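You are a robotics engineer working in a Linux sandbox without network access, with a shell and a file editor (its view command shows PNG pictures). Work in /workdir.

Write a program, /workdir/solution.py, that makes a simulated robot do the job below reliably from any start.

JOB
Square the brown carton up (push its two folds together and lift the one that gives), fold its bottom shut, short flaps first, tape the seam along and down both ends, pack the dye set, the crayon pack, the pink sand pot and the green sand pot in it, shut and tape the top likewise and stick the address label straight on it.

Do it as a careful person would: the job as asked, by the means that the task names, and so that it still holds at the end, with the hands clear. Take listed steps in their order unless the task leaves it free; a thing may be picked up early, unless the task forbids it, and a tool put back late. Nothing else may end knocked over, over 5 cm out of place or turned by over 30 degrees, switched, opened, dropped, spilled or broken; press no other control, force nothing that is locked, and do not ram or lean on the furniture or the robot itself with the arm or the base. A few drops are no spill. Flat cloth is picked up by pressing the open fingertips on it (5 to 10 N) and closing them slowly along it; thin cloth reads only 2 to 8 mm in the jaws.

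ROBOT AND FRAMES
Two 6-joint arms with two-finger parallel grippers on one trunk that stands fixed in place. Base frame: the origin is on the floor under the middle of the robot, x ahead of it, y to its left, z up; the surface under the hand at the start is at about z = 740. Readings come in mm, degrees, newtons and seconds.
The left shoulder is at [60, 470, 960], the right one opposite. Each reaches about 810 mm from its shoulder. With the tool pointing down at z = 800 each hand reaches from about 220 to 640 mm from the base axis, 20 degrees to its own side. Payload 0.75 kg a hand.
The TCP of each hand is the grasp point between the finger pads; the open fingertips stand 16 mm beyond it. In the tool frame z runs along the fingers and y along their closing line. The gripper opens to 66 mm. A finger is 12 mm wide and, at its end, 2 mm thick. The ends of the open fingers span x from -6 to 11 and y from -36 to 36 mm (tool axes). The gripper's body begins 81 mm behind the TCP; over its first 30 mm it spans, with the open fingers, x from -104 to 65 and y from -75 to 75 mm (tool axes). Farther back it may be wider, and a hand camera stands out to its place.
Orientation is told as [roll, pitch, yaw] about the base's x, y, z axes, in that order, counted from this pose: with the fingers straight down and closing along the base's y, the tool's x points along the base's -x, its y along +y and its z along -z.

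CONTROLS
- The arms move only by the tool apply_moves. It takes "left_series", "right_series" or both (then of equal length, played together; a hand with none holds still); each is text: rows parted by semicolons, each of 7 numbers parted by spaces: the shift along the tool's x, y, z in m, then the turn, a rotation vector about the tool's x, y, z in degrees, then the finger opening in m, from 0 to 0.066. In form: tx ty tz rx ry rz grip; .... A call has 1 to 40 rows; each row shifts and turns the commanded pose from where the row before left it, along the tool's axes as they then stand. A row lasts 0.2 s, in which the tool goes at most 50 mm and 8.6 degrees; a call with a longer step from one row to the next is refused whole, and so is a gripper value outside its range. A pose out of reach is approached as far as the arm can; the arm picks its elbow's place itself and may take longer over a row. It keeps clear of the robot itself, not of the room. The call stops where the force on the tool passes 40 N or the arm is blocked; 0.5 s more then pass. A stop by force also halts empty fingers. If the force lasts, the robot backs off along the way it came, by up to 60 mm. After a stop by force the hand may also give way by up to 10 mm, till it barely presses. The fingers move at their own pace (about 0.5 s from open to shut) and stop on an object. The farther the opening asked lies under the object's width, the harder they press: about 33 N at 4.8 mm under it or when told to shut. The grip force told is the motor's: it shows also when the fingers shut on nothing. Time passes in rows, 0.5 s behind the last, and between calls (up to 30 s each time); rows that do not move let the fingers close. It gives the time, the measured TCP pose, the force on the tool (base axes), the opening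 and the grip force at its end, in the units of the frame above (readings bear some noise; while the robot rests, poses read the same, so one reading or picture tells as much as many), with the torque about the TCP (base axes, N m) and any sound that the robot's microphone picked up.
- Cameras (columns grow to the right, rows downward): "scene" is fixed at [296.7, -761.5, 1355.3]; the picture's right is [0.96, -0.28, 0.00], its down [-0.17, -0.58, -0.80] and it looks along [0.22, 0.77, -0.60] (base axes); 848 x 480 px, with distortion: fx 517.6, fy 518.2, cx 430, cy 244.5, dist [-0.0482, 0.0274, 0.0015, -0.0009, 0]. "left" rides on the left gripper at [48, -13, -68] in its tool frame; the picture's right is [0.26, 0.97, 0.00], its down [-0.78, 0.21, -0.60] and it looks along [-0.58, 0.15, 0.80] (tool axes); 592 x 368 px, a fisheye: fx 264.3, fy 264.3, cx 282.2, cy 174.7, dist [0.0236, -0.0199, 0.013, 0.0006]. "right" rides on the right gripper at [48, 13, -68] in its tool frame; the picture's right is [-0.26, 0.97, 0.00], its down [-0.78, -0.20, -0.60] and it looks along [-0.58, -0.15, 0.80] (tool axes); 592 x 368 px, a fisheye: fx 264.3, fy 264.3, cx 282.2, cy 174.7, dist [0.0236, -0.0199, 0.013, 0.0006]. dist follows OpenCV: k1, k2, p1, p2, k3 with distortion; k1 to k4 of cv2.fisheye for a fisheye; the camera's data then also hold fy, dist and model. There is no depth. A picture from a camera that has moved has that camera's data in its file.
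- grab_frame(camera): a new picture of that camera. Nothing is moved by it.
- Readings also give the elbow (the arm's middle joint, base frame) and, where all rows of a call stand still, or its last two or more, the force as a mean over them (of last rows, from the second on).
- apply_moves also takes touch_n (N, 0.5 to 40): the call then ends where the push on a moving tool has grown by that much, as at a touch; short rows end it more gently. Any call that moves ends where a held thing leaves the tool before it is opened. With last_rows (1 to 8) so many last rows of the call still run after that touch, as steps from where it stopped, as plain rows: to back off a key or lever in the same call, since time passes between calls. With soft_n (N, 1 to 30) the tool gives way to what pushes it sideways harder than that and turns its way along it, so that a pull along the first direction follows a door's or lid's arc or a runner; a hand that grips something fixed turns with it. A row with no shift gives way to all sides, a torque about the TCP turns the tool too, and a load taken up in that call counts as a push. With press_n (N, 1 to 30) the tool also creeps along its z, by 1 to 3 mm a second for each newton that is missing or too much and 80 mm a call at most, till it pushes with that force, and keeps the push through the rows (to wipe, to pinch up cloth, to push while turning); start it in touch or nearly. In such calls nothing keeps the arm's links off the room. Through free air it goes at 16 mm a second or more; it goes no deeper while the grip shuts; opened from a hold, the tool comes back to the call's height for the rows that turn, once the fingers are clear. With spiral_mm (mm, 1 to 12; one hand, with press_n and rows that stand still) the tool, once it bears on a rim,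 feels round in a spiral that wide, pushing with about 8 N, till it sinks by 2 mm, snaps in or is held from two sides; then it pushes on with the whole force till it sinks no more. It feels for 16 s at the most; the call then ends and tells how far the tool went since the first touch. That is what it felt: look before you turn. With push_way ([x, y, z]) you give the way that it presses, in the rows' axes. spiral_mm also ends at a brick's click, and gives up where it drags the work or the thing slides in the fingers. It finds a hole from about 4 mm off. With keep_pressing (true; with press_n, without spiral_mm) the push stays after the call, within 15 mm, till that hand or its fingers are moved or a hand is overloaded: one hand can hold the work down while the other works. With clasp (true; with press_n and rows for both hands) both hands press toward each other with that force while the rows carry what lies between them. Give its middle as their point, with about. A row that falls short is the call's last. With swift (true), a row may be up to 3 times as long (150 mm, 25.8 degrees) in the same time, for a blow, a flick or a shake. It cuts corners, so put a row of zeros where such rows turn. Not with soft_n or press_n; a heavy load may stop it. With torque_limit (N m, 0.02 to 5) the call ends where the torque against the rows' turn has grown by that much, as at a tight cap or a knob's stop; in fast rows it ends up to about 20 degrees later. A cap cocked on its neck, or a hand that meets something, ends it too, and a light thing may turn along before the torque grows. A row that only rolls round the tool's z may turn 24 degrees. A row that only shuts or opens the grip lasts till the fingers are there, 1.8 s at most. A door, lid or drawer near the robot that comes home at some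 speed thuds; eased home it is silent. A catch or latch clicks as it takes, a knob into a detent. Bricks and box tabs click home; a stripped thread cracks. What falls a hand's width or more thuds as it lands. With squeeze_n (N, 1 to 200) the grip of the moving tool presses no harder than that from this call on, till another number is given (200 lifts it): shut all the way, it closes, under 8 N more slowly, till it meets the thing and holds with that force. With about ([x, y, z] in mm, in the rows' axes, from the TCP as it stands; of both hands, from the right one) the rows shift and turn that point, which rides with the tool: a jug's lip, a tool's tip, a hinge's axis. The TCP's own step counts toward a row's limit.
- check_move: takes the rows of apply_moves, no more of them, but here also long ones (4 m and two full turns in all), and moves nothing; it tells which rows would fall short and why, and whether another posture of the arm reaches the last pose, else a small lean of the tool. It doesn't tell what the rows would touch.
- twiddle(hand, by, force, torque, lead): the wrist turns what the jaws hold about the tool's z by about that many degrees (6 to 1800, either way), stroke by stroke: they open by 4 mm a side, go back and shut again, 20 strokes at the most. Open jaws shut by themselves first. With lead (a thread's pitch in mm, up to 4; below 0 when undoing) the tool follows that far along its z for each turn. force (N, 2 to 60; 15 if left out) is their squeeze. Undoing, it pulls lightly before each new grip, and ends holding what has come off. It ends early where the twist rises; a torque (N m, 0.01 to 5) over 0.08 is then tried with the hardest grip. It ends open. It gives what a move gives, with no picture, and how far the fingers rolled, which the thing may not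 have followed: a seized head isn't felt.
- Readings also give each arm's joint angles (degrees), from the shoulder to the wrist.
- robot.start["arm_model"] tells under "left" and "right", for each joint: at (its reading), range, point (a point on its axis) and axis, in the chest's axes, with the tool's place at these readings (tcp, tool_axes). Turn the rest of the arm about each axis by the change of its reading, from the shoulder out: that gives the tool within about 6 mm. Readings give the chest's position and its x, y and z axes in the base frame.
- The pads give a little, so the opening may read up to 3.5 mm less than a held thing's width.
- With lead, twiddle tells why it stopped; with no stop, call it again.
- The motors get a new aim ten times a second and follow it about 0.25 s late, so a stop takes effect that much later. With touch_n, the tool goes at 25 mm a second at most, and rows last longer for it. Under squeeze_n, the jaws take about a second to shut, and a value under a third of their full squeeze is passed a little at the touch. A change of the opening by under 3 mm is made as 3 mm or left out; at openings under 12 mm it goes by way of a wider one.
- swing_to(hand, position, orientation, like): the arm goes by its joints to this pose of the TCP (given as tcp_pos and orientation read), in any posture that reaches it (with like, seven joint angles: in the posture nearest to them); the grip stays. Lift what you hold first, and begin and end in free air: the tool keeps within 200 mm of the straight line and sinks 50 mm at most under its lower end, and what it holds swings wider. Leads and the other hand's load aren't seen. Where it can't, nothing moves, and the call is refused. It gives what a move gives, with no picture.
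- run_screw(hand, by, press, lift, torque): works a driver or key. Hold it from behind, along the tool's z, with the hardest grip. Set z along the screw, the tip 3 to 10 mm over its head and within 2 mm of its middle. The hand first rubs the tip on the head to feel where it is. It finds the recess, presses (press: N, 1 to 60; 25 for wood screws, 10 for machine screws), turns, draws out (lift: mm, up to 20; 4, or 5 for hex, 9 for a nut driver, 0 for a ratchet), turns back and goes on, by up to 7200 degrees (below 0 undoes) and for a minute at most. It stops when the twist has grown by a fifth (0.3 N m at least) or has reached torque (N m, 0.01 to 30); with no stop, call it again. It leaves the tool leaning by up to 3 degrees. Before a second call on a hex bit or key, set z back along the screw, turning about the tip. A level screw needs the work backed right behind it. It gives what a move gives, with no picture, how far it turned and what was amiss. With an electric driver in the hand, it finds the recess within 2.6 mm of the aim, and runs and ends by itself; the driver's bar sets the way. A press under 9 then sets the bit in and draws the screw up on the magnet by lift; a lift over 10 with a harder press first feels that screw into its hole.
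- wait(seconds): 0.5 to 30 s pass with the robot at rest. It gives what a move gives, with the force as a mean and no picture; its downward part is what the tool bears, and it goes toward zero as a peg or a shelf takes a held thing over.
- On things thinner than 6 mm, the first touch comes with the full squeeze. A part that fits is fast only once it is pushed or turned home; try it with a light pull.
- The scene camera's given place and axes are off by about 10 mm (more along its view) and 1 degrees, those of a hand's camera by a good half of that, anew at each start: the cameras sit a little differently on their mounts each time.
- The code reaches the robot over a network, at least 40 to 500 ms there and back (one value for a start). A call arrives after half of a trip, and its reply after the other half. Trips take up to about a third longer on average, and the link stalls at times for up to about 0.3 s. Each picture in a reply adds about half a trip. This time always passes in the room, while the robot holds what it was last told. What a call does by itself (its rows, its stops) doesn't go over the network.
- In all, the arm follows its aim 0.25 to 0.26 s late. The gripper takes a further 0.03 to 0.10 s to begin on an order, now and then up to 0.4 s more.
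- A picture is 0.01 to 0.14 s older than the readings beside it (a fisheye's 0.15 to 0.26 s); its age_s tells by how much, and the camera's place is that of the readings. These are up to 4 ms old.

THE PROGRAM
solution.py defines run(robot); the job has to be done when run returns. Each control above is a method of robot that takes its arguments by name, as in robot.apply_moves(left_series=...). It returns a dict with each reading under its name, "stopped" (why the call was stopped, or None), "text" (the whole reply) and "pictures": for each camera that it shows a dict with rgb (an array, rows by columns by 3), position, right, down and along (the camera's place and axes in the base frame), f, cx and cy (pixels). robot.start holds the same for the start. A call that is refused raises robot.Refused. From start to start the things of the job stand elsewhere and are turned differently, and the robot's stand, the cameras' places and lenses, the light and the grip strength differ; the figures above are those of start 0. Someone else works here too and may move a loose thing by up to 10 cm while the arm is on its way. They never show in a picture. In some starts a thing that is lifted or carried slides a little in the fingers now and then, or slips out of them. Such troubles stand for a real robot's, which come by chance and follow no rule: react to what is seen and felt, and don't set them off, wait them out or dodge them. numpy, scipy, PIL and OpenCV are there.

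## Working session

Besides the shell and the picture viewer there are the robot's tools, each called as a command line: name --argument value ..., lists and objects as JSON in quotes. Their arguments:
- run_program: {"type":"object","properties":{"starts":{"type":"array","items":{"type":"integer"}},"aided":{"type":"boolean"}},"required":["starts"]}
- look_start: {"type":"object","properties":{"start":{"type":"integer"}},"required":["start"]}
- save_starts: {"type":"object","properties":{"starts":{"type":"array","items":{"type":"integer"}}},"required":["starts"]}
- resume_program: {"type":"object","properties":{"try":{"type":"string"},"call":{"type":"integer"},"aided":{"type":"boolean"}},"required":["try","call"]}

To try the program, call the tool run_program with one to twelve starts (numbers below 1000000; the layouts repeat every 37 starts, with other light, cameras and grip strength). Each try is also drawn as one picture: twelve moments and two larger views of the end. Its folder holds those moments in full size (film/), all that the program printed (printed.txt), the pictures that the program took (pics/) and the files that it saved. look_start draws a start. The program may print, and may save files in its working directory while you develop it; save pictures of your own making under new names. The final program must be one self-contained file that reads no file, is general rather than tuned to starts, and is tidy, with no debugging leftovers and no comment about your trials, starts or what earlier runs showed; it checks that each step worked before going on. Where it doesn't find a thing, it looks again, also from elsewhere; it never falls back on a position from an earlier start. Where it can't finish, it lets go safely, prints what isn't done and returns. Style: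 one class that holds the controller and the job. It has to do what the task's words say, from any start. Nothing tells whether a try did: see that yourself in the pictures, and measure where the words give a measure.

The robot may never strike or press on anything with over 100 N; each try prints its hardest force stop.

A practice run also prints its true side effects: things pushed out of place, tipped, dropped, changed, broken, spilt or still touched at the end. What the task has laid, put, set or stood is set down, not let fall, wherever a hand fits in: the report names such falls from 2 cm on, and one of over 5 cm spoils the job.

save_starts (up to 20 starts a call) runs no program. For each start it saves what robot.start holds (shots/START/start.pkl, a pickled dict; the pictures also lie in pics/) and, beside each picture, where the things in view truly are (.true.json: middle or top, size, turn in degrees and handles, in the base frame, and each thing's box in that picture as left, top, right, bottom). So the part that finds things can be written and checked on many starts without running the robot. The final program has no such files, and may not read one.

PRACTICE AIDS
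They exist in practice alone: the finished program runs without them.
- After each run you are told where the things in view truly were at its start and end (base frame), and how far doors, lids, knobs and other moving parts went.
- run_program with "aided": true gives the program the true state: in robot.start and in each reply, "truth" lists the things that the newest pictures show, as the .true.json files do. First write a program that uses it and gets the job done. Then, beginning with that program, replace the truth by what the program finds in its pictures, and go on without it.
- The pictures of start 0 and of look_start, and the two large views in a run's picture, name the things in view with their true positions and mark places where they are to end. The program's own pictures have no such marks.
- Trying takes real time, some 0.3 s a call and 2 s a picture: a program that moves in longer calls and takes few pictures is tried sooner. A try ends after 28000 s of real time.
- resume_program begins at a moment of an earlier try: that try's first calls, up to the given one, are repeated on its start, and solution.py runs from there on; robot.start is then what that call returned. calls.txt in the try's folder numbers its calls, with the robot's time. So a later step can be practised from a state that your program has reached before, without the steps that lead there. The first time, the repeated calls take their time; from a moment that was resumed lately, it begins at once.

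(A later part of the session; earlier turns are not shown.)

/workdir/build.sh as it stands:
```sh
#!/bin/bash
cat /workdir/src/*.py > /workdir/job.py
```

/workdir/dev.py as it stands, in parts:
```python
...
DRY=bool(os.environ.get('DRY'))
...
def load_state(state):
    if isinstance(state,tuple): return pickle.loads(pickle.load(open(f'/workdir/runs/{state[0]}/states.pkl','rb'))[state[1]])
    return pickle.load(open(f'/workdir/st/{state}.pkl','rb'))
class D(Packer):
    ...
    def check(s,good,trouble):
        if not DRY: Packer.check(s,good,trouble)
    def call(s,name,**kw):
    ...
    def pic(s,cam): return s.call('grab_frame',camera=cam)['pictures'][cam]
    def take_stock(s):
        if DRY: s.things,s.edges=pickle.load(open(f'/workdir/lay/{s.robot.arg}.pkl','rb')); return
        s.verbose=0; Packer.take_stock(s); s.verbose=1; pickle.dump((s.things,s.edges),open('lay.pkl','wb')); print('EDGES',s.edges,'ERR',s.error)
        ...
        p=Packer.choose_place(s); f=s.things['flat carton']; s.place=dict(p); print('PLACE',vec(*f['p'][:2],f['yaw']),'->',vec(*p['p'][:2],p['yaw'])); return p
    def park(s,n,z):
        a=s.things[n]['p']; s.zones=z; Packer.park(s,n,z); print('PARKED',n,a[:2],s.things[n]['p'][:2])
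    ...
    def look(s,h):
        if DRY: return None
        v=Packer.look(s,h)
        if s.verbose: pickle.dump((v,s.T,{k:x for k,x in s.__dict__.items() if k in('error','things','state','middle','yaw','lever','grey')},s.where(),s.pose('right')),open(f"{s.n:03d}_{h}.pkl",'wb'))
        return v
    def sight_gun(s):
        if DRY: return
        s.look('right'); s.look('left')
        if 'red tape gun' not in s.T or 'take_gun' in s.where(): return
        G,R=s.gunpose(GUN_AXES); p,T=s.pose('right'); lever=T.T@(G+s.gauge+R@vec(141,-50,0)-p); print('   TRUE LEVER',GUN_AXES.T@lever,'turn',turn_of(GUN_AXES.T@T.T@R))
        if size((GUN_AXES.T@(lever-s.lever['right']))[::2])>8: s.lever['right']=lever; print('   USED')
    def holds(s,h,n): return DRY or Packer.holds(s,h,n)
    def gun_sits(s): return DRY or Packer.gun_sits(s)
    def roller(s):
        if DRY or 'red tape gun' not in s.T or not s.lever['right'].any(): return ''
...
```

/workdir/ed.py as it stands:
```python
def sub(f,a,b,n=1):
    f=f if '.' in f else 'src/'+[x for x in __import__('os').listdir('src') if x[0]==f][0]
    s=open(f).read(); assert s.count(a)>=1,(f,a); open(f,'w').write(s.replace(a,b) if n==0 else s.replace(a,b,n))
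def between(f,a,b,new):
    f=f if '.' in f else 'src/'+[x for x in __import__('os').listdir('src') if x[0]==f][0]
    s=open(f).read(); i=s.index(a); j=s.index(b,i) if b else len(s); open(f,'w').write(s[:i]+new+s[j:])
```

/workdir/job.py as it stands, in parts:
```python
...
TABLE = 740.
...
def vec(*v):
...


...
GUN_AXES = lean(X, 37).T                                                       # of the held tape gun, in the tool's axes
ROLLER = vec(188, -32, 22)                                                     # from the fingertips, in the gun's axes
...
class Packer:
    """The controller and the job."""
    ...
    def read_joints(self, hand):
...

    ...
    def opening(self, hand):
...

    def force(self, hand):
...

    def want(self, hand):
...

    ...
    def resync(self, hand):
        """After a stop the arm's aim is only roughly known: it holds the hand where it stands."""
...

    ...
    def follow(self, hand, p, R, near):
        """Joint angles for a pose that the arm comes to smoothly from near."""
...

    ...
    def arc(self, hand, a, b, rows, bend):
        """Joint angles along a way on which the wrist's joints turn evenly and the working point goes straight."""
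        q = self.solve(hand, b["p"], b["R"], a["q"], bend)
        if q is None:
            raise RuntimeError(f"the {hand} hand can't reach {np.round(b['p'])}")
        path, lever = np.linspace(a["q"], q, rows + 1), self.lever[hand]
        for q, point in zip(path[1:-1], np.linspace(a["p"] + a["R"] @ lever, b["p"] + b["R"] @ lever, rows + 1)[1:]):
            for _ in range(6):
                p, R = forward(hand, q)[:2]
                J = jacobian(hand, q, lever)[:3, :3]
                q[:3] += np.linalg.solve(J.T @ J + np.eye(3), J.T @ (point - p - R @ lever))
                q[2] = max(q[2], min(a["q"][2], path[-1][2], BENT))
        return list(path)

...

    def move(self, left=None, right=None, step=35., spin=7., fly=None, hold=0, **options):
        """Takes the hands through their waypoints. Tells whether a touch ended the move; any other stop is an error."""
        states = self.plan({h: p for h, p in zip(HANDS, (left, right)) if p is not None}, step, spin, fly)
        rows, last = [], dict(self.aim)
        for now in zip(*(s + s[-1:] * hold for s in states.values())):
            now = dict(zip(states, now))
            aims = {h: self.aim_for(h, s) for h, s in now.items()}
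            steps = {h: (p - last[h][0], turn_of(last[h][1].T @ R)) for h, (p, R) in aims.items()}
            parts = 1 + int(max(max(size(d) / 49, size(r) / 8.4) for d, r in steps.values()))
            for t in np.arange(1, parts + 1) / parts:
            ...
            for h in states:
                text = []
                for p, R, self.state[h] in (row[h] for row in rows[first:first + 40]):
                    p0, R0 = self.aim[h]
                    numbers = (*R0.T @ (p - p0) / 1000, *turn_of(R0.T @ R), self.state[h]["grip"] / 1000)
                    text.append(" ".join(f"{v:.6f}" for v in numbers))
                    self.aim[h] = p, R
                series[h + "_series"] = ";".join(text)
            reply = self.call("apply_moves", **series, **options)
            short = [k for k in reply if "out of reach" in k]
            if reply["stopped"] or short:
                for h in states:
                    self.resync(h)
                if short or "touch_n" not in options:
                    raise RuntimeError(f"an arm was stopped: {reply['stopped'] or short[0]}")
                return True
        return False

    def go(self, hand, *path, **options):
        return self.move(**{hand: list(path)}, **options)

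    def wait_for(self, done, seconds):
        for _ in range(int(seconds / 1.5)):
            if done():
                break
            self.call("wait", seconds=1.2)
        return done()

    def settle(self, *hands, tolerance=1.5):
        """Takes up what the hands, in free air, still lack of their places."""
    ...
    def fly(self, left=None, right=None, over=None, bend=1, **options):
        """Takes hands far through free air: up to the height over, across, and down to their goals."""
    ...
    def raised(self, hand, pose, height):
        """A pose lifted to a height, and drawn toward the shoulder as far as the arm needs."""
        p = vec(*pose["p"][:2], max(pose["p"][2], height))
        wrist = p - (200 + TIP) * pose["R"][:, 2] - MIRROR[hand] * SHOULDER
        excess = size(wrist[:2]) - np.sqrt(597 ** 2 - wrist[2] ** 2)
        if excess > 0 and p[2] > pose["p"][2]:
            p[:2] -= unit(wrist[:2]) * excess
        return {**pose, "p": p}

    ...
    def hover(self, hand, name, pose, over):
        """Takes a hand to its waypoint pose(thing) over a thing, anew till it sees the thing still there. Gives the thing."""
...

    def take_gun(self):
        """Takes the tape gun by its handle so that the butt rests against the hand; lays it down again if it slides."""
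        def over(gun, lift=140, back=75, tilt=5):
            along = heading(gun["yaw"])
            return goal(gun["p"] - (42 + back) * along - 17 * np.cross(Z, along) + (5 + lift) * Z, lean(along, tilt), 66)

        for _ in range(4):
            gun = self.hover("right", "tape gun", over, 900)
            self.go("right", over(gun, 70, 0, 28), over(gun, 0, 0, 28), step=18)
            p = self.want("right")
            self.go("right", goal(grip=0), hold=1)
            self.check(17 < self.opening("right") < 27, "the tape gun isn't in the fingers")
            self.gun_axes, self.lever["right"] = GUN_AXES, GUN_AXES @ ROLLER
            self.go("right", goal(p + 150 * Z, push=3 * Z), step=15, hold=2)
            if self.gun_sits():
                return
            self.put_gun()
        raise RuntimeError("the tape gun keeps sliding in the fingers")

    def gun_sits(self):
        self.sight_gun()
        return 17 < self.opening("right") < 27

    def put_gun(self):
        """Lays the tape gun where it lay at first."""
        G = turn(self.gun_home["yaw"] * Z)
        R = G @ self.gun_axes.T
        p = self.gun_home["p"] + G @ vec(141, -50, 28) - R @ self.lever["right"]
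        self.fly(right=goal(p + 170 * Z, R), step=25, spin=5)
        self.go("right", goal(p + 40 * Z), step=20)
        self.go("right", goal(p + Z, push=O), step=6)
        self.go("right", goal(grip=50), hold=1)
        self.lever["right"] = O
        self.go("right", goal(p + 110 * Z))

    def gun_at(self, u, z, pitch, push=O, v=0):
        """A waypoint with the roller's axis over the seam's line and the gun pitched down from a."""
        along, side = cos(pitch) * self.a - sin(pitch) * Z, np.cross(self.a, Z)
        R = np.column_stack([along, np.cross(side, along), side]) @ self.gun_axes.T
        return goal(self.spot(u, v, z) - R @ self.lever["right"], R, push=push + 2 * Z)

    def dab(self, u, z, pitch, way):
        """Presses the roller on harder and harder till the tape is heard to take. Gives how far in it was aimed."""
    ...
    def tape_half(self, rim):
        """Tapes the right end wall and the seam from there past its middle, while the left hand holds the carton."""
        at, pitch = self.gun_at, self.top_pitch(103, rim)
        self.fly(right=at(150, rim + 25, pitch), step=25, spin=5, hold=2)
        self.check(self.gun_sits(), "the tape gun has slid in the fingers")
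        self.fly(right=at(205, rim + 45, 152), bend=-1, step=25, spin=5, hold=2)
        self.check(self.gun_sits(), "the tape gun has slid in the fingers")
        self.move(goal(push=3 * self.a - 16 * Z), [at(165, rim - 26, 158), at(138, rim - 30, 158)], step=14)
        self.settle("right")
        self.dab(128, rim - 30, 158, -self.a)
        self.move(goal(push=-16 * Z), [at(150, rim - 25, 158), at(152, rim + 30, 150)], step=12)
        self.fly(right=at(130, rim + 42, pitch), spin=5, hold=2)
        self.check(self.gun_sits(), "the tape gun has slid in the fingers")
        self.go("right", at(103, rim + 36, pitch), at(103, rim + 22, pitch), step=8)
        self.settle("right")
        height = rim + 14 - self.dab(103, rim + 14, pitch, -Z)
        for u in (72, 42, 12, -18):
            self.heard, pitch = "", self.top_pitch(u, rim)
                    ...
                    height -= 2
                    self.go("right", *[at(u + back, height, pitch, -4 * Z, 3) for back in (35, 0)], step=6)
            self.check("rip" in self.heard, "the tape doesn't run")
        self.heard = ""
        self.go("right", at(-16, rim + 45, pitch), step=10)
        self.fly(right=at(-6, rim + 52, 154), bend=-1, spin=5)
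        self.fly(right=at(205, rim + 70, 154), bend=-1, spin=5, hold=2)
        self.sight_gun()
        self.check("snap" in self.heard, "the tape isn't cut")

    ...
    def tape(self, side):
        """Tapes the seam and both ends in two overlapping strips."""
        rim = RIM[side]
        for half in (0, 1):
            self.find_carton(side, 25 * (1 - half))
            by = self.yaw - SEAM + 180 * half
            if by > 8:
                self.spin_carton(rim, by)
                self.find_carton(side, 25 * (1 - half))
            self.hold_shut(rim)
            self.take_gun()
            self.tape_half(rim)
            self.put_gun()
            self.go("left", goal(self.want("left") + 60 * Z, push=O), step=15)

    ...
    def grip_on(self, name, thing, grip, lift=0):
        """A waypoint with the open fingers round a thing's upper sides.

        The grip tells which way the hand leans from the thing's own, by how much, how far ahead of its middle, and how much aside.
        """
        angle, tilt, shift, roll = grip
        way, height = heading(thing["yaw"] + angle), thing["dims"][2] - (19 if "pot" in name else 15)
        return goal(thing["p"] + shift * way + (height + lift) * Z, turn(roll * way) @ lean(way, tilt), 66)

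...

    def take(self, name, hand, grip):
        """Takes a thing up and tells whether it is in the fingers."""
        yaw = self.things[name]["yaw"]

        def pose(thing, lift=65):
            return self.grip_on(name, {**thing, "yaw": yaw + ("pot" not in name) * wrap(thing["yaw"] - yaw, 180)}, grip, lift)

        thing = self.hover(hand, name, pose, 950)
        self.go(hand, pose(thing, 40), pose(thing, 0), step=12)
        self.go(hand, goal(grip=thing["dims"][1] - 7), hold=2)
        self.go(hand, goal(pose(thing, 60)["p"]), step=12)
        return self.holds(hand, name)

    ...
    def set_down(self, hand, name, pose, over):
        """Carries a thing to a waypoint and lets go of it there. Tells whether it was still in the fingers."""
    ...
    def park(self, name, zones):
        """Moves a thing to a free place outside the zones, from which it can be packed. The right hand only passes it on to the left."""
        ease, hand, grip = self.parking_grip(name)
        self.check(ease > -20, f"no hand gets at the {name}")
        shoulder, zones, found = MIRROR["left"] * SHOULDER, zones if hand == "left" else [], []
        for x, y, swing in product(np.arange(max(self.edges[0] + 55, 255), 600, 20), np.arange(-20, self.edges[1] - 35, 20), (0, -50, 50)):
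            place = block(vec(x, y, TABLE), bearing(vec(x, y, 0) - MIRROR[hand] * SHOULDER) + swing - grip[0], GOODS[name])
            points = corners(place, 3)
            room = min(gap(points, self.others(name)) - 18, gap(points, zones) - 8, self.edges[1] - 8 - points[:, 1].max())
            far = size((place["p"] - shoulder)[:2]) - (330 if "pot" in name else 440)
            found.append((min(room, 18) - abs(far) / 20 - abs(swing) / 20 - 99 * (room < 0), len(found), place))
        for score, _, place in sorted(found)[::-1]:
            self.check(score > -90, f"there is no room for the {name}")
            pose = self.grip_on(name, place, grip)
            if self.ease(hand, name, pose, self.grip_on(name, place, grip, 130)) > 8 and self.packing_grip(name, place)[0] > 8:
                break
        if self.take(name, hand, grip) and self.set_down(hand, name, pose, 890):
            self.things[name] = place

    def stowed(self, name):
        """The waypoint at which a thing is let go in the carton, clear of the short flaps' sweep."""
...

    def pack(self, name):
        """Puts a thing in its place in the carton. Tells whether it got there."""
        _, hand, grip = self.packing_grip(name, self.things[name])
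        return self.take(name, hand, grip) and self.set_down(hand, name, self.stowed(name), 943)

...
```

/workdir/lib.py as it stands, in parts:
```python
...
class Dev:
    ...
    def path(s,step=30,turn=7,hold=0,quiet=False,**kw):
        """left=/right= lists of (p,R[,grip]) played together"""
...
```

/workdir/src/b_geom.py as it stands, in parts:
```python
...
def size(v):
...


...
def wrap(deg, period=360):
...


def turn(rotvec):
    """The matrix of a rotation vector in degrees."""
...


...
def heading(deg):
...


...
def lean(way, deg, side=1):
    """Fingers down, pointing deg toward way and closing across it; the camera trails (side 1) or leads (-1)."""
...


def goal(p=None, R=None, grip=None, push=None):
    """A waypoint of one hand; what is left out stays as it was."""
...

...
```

```bash
cd /workdir
for r in 080 081; do for s in 8 9; do grep -A4 "SEEN crayon" runs/${r}_start$s/log.txt | tail -5 | cut -c1-80 | grep -E "SEEN|take"| tr '\n' ' '; echo; done; done; grep -B1 -A2 "SEEN tape" runs/081_start1/log.txt | tail -4 | cut -c1-100; sed -n '/hold_shut/,$p' runs/081_start0/log.txt | cut -c1-130 | grep -E "roller|SEEN|TRUE|take_gun" | head -14; echo;  sed -n '/hold_shut/,$p' runs/081_start7/log.txt | cut -c1-130 | grep -E "SEEN|TRUE|take_gun|rip|snap|put_gun"
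```

```text
   SEEN crayon pack [ 335.   90. -167.] err [ 5. -2.  0.] 0.77 [51|89] take:1060 l 334,90,746 e -1,-0,-1 g66 F3   [52|90] take:1061 l 334,90,745 e -1,-0,-2 g51 F7   [53|92] take:1062 l 335,90,805 e 0,-0,-2 g51 F5   
   SEEN crayon pack [466.5 193.  -73.5] err [ 6.5  0.  -0.5] 0.82 [33|59] take:1060 l 465,193,746 e -2,0,-1 g66 F2   [34|61] take:1061 l 466,193,746 e -1,-0,-1 g51 F6   [35|63] take:1062 l 466,192,805 e -0,-1,-2 g51 F5   
   SEEN crayon pack [ 407.5   49.5 -167. ] err [ 6.5 -2.5 -1. ] 0.77 [45|80] take:1079 l 407,51,745 e -1,2,-2 g66 F2   [46|81] take:1080 l 407,50,745 e -1,0,-2 g51 F6   [47|84] take:1081 l 407,48,809 e -0,-2,2 g45 F1 stopped in row 5 (left hand): th 
   SEEN crayon pack [466.  193.  -73.5] err [ 6.   0.  -0.5] 0.81 [33|59] take:1079 l 463,194,745 e -3,1,-2 g66 F3   [34|60] take:1080 l 463,194,744 e -3,1,-3 g51 F6   [35|63] take:1081 l 466,192,807 e -0,-1,0 g45 F3 stopped in row 5 (left hand): t 
[184|361] hover:664 r 345,-574,884 e 1,-1,-1 g66 F1  
   SEEN tape gun [ 456.5 -536.5   10.5] err [12.5  9.5  0.5] 0.69
[186|364] take_gun:895 r 418,-561,746 e 0,-1,1 g66 F29  
[187|365] take_gun:897 r 415,-542,746 e -3,19,1 g53 F23 stopped in row 1 (right hand): the force on 
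   SEEN tape gun [ 500.  -545.5   10.5] err [6.  0.5 0.5] 0.69
[173|378] take_gun:895 r 462,-572,746 e 0,-2,1 g66 F4  
[174|379] take_gun:897 r 464,-572,746 e 2,-2,1 g22 F2  
[175|382] take_gun:900 r 464,-571,897 e 2,-1,2 g22 F8  roller 619,126,-21 RO 174,-34,23 
[178|392] tape_half:949 r 457,-208,1115 e 1,2,2 g22 F8  roller 146,6,34 RO 181,-32,21 
[179|393] tape_half:949 r 457,-208,1116 e 2,2,3 g22 F8  roller 145,5,35 RO 181,-33,22 
   TRUE LEVER [181.8 -35.2  20.8] turn [ 0.9  0.2 -0. ]
[182|399] tape_half:951 r 493,-364,1018 e 0,1,-1 g22 F6  roller 205,1,49 RO 183,-33,25 
   TRUE LEVER [184.5 -33.9  22.7] turn [-0.4  0.4  0.4]
[185|403] tape_half:953 l 360,84,916 e -3,1,-0 g65 F21 r 483,-317,928 e 5,-11,3 g27 F5  roller 120,-31,-147 RO 259,69,66 
[186|404] tape_half:954 r 483,-312,928 e 5,-7,4 g27 F10  roller 115,-34,-146 RO 258,69,68 
[187|405] tape_half:954 r 483,-312,927 e 5,-7,2 g27 F10  roller 115,-35,-147 RO 257,70,68 
[188|406] tape_half:954 r 483,-311,928 e 5,-6,3 g27 F12  roller 115,-36,-147 RO 258,70,69 
[189|408] dab:932 r 481,-305,930 e 5,-9,6 g27 F12  roller 113,-39,-149 RO 257,70,72 

   SEEN tape gun [ 440.  -449.     9.5] err [-4.  -3.  -0.5] 0.68
[162|377] take_gun:895 r 400,-471,747 e -1,1,2 g66 F5  
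[163|379] take_gun:897 r 402,-472,747 e 0,1,2 g22 F3  
[164|383] take_gun:900 r 401,-472,896 e -1,0,1 g22 F9  roller 511,95,-22 RO 186,-31,25 
   TRUE LEVER [177.3 -34.1  23.7] turn [-1.9 -1.7 -0.3]
   TRUE LEVER [177.7 -34.3  20.6] turn [-0.4 -1.8 -0.2]
[178|409] dab:932 r 470,-288,919 e 1,-5,1 g22 F9  roller 127,2,-33 RO 181,-32,20 rip
   TRUE LEVER [176.6 -32.2  20.6] turn [ 0.6 -1.7  0.3]
[186|424] dab:932 r 444,-166,1088 e 1,-0,3 g22 F4  roller 101,-2,13 RO 176,-38,24 rip
[187|426] tape_half:964 r 441,-137,1087 e 2,-3,2 g22 F6  roller 71,2,12 RO 176,-41,25 rip
[188|428] tape_half:964 r 439,-134,1072 e 1,-2,2 g22 F6  roller 43,-2,12 RO 176,-39,26 rip
[189|430] tape_half:964 r 434,-108,1067 e 2,-1,0 g22 F6  roller 9,-0,13 RO 175,-43,26 rip
[190|432] tape_half:964 r 427,-80,1066 e 1,-2,-1 g22 F6  roller -18,0,11 RO 175,-41,25 rip
[193|439] tape_half:973 r 487,-360,1032 e -0,1,1 g22 F7  roller 204,3,68 RO 181,-34,16 snap
   TRUE LEVER [178.  -34.8  18.2] turn [-0.7 -1.2 -0.3]
[196|449] put_gun:915 r 405,-473,917 e -1,-2,2 g22 F7  roller 512,97,28 RO 186,-28,25 
[197|451] put_gun:916 r 407,-473,788 e 1,-1,3 g22 F1  roller 512,99,-100 RO 186,-29,25 
[198|453] put_gun:917 r 405,-474,748 e -1,-2,3 g22 F11  roller 515,97,-140 RO 187,-29,25 
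[199|455] put_gun:918 r 406,-473,748 e -0,-2,2 g50 F7  roller 515,98,-141 RO 187,-31,24 
[200|457] put_gun:920 r 407,-474,856 e 1,-2,2 g50 F5  
```

```bash
cd /workdir && export OMP_NUM_THREADS=1 && python3 - <<'E'
from dev import *
for run,ns in (('081_start7',(159,162,164,196,198,200,201,202,203)),('081_start1',(186,)),('081_start0',(173,))):
  for n in ns:
    s=load_state((run,n)); r=s['reply']; print(n,np.delete(vec(*r['right_joint angles']),2)+s['error']['right'][:6],s['state']['right']['q'],r['right_wrist_force'])
print(load_state(('081_start7',203))['reply']['text'][:500])
E
```

```text
159 [ 26.9  -7.8 107.3  36.7  69.5 -21.7] [ 26.4  -7.8 107.1  36.9  69.8 -22.1] [-0.3, -1.3, 0.3]
162 [ -4.   18.7 144.2 -30.6 -11.9  18.1] [ -4.6  19.4 144.  -32.  -12.5  18.9] [-3.9, 0.9, 2.5]
164 [ -4.2 -11.2 137.9  13.6  26.4 -25.3] [ -4.6 -10.9 137.8  14.8  26.6 -25.8] [1.3, -0.5, -9.2]
196 [ -5.4 -16.2 141.9  24.   19.6 -35.5] [ -5.7 -15.5 142.   27.3  19.5 -37.8] [-5.9, 1.2, -3.5]
198 [ -5.8  21.8 148.5 -18.2 -27.9   3.7] [ -5.7  22.6 148.2 -18.9 -28.1   5. ] [-5.2, -0.4, 9.5]
200 [  -6.1   -5.1  146.8 -102.5   -9.1   90.1] [  -5.7   -4.7  147.  -100.8   -8.9   89.1] [4.7, -0.8, -1.3]
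201 [  -6.1   -5.2  146.9 -102.9   -9.    90.2] [  -5.7   -4.7  147.  -100.8   -8.9   89.1] [4.8, -1.0, -1.9]
202 [  -5.4  -22.8  134.6 -163.8  -32.8  155. ] [  -5.7  -22.4  134.7 -163.6  -32.7  154.2] [-0.5, -0.2, -4.0]
203 [  19.2  -33.4  152.7 -108.3    2.2  107.3] [ 28.7  -5.4 110.6  38.1  63.8 -24.1] [4.4, 0.7, 1.7]
186 [ -22.9   22.2  136.1   99.4   15.  -131.3] [ -22.9   22.4  135.9   98.3   15.1 -128.8] [-18.0, 2.1, 22.4]
173 [ -21.5   26.2  126.    75.9   14.7 -104.9] [ -21.4   26.3  126.4   78.4   14.7 -106.8] [-3.1, 1.4, 2.6]
time_s: 463.6
left_tcp_pos: [351.9, 135.8, 1009.5]
left_orientation: [-15.4, -25.1, -59.3]
left_wrist_force: [3.8, -4.7, -0.5]
left_ft_torque: [-0.05, -0.17, 0.08]
left_grip_width: 66.0
left_grasp_force: 0.0
left_joint angles: [38.7, 5.3, 0.0, 98.1, 26.6, 61.1, -33.9]
left_elbow: [128.0, 416.1, 1253.0]
right_tcp_pos: [360.5, -361.0, 998.3]
right_orientation: [-0.3, -60.6, 20.5]
right_wrist_force: [4.4, 0.7, 1.7]
right_ft_torque: [0.14, 0.12, 0.11]
right_grip_width: 65.9
right_grasp_force: 0.1
ri
```

```bash
cd /workdir && export OMP_NUM_THREADS=1 && python3 - <<'E'
from ed import *
sub('d','''        path, lever = np.linspace(a["q"], q, rows + 1), self.lever[hand]
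''','''        path, lever = np.linspace(a["q"], q, rows + 1), self.lever[hand]
        if a["q"][4] * q[4] < 0:
            pace = np.cumsum(np.clip(abs(path[1:, 4] + path[:-1, 4]) / 24 - .5, .05, 1))
            path[1:, 3::2] = path[0, 3::2] + np.outer(pace / pace[-1], (q - path[0])[3::2])
''')
sub('d','"""Joint angles along a way on which the wrist\'s joints turn evenly and the working point goes straight."""','"""Joint angles along a way on which the working point goes straight and the wrist turns evenly, but not while straight."""')
sub('d','''            if reply["stopped"] or short:
                for h in states:
                    self.resync(h)
                if short or "touch_n" not in options:
                    raise RuntimeError(f"an arm was stopped: {reply['stopped'] or short[0]}")
                return True
        return False
''','''            if reply["stopped"] or short:
                for h in states:
                    self.resync(h)
                raise RuntimeError(reply["stopped"] or short[0])
        for h in states:
            self.state[h]["q"] = self.follow(h, self.want(h), self.state[h]["R"], self.read_joints(h))
''')
sub('d','fly=None, hold=0, **options):','fly=None, hold=0):')
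sub('d','"""Takes the hands through their waypoints. Tells whether a touch ended the move; any other stop is an error."""','"""Takes the hands through their waypoints. A stop on the way is an error."""')
sub('d','self.call("apply_moves", **series, **options)','self.call("apply_moves", **series)')
sub('d','''        return self.move(**{hand: list(path)}, **options)
''','''        self.move(**{hand: list(path)}, **options)

    def ease_off(self, hand):
        """Lifts fingertips that bear on the table just clear of it."""
        for _ in range(3):
            if self.force(hand)[2] > 12:
                self.go(hand, goal(self.want(hand) + 2.5 * Z))
''')
between('i','    def take(','    def park(','''    def holds(self, hand):
        return self.opening(hand) > 15 and self.state[hand]["grip"] == 0

    def transfer(self, name, hand, grip, end, over):
        """Takes a thing up and lets go of it at the waypoint end. Tells whether it got there."""
        def pose(thing, lift=65):
            return self.grip_on(name, {**thing, "yaw": yaw + ("pot" not in name) * wrap(thing["yaw"] - yaw, 180)}, grip, lift)

        def bring(to):
            self.fly(**{hand: goal(vec(*to["p"][:2], over), to["R"])}, over=over, step=25)
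            self.check(self.holds(hand), f"the {name} isn't in the fingers")
            self.go(hand, goal(to["p"] + 30 * Z), step=20)
            self.go(hand, goal(to["p"]), step=8, hold=1)

        yaw = self.things[name]["yaw"]
        thing = self.hover(hand, name, pose, 950)
        try:
            self.go(hand, pose(thing, 40), pose(thing, 0), step=12)
            self.ease_off(hand)
            self.go(hand, goal(grip=0), hold=1)
            self.go(hand, goal(pose(thing, 60)["p"]), step=12)
            self.check(self.holds(hand), f"the {name} isn't in the fingers")
            bring(end)
        except RuntimeError as trouble:
            self.report(trouble)
            if not self.holds(hand):
                self.things[name] = {**thing, "p": vec(*(thing["p"] + self.want(hand) - pose(thing)["p"])[:2], TABLE)}
            elif size(self.want(hand) - end["p"]) > 20:
                bring(pose(thing, 0))
        there = self.holds(hand) and size(self.want(hand) - end["p"]) <= 20
        self.go(hand, goal(grip=62), hold=1)
        self.go(hand, self.raised(hand, self.state[hand], over), step=20)
        return there

''')
sub('i','if self.take(name, hand, grip) and self.set_down(hand, name, pose, 890):','if self.transfer(name, hand, grip, pose, 880):')
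sub('i','return self.take(name, hand, grip) and self.set_down(hand, name, self.stowed(name), 943)','return self.transfer(name, hand, grip, self.stowed(name), 943)')
sub('i','thing["dims"][2] - (19 if "pot" in name else 15)','max(thing["dims"][2] - (19 if "pot" in name else 17), 8.5)')
sub('d','return {**pose, "p": p}','return goal(p, pose["R"], pose.get("grip"), pose.get("push"))')
between('h','    def take_gun','    def gun_at','''    def take_gun(self):
        """Takes the tape gun by its handle, so that the butt rests against the hand."""
        def over(gun, lift=140, back=75, tilt=5, grip=66):
            along = heading(gun["yaw"])
            return goal(gun["p"] - (42 + back) * along - 17 * np.cross(Z, along) + (8 + lift) * Z, lean(along, tilt), grip)

        gun = self.hover("right", "tape gun", over, 900)
        self.go("right", over(gun, 70, 0, 28, 46), over(gun, 0, 0, 28, 46), step=18)
        self.ease_off("right")
        self.go("right", goal(grip=0), hold=1)
        self.lever["right"] = GUN_AXES @ ROLLER
        self.check_gun()
        self.fly(right=goal(self.want("right") + 170 * Z, self.state["right"]["R"], push=3 * Z), step=15)
        self.check_gun()

    def check_gun(self):
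        self.check(18 < self.opening("right") < 24.5, "the tape gun doesn't sit in the fingers")

    def put_gun(self):
        """Lays the tape gun where it belongs, drawing it backward so that it comes to lie flat even if it droops."""
        G = turn(self.gun_home["yaw"] * Z)
        R, back = G @ GUN_AXES.T, -G[:, 0]
        p = self.gun_home["p"] + G @ vec(141, -50, 29) - R @ self.lever["right"]
        self.fly(right=goal(p + 190 * Z - 40 * back, R), step=25, spin=5)
        self.go("right", goal(p + 40 * Z - 8 * back), step=20)
        self.go("right", goal(p + Z, push=O), step=6)
        self.things["tape gun"] = self.gun_home

    def leave_gun(self):
        """Puts the tape gun down if the hand still has it, and takes the hand up."""
        try:
            if self.holds("right"):
                self.put_gun()
        except RuntimeError as trouble:
            self.report(trouble)
            if self.holds("right"):
                self.put_gun()
        self.go("right", goal(grip=46, push=O), hold=1)
        self.lever["right"] = O
        self.fly(right=self.raised("right", self.state["right"], 960))

''')
sub('h','self.gun_axes.T','GUN_AXES.T',0)
sub('h','''self.check(self.gun_sits(), "the tape gun has slid in the fingers")''','self.sight_gun()',0)
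sub('h','''        self.settle("right")
        self.dab(128''','''        self.check_gun()
        self.settle("right")
        self.dab(128''')
sub('h','''        self.sight_gun()
        self.check("snap"''','''        self.check("snap"''')
sub('h','''            self.take_gun()
            self.tape_half(rim)
            self.put_gun()
''','''            self.persist(lambda: (self.take_gun(), self.tape_half(rim)), self.leave_gun, 5)
''')
sub('j','''    def take_stock''','''    def report(self, trouble):
        print(f"Trying again: {trouble}")

    def persist(self, action, tidy, tries):
        """Tries an action till it works, and tidies up after each try."""
        for left in reversed(range(tries)):
            try:
                return action()
            except RuntimeError as trouble:
                self.check(left, trouble)
                self.report(trouble)
            finally:
                tidy()

    def take_stock''')
sub('dev.py','    def holds(s,h,n): return DRY or Packer.holds(s,h,n)\n    def gun_sits(s): return DRY or Packer.gun_sits(s)\n','''    def holds(s,h): return s.state[h]['grip']==0 if DRY else Packer.holds(s,h)
    def report(s,t):
        if DRY: raise t
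        print('TROUBLE',s.n,str(t)[:110],{k:(t['centre'],t['yaw'],t.get('tilt')) for k,t in s.T.items() if k=='red tape gun' and s.lever['right'].any()}); s.pic('scene')
''')
sub('dev.py',"        s.look('right'); s.look('left')\n","        s.check_gun(); s.look('right'); s.look('left')\n")
sub('dev.py',"print('   USED')\n","print('   USED')\n        s.check(size(GUN_AXES.T@lever-ROLLER)<35,'slid')\n")
E
bash build.sh; JIT=1 python3 plan.py 9 0 7 8 9 | cut -c1-350
```

```text
0 PLACE [ 445.9 -213.8 -104. ] -> [ 440. -140.  -90.] STATION [380. -10.   0.] 30 parks 2 13s left LIMIT@stick_label; left LIMIT@transfer; right DECK@dab; right DECK@tape_half
7 PLACE [409.1 -30.7 -54. ] -> [380. -40. -83.] STATION [380. -10.   0.] 30 parks 2 14s left LIMIT@stick_label; right DECK@dab; right DECK@stand_up; right DECK@tape_half; right SINGULAR@put_gun; right SINGULAR@take_gun
8 PLACE [ 410. -200.  -90.] -> [ 420. -140.  -83.] STATION [380. -10.   0.] 30 parks 4 16s left LIMIT@stick_label; left LIMIT@turn_over
9 PLACE [ 433.1 -138.9  -93. ] -> [420. -80. -90.] STATION [380. -10.   0.] 30 parks 2 13s left LIMIT@stick_label; right DECK@dab; right DECK@tape_half
```

```bash
cd /workdir && ls && wc -l src/*.py dev.py
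```

```text
__pycache__
build.sh
cal
crop.py
ctl.py
dev.py
dry.py
ed.py
gun1.py
job.py
last.sh
lay
lay.py
lg
lib.py
mont.py
off.py
ortho.py
ov.py
pics
plan.py
pm.py
runs
shots
sm
solution.py
src
st
start0
steps.py
sweep.py
t.py
v
vis.py
   40 src/a_head.py
  191 src/b_geom.py
   14 src/c_init.py
  225 src/d_arm.py
   96 src/e_sight.py
  135 src/f_find.py
  190 src/g_carton.py
  134 src/h_tape.py
  192 src/i_pack.py
  126 src/j_job.py
  145 dev.py
 1488 total
```

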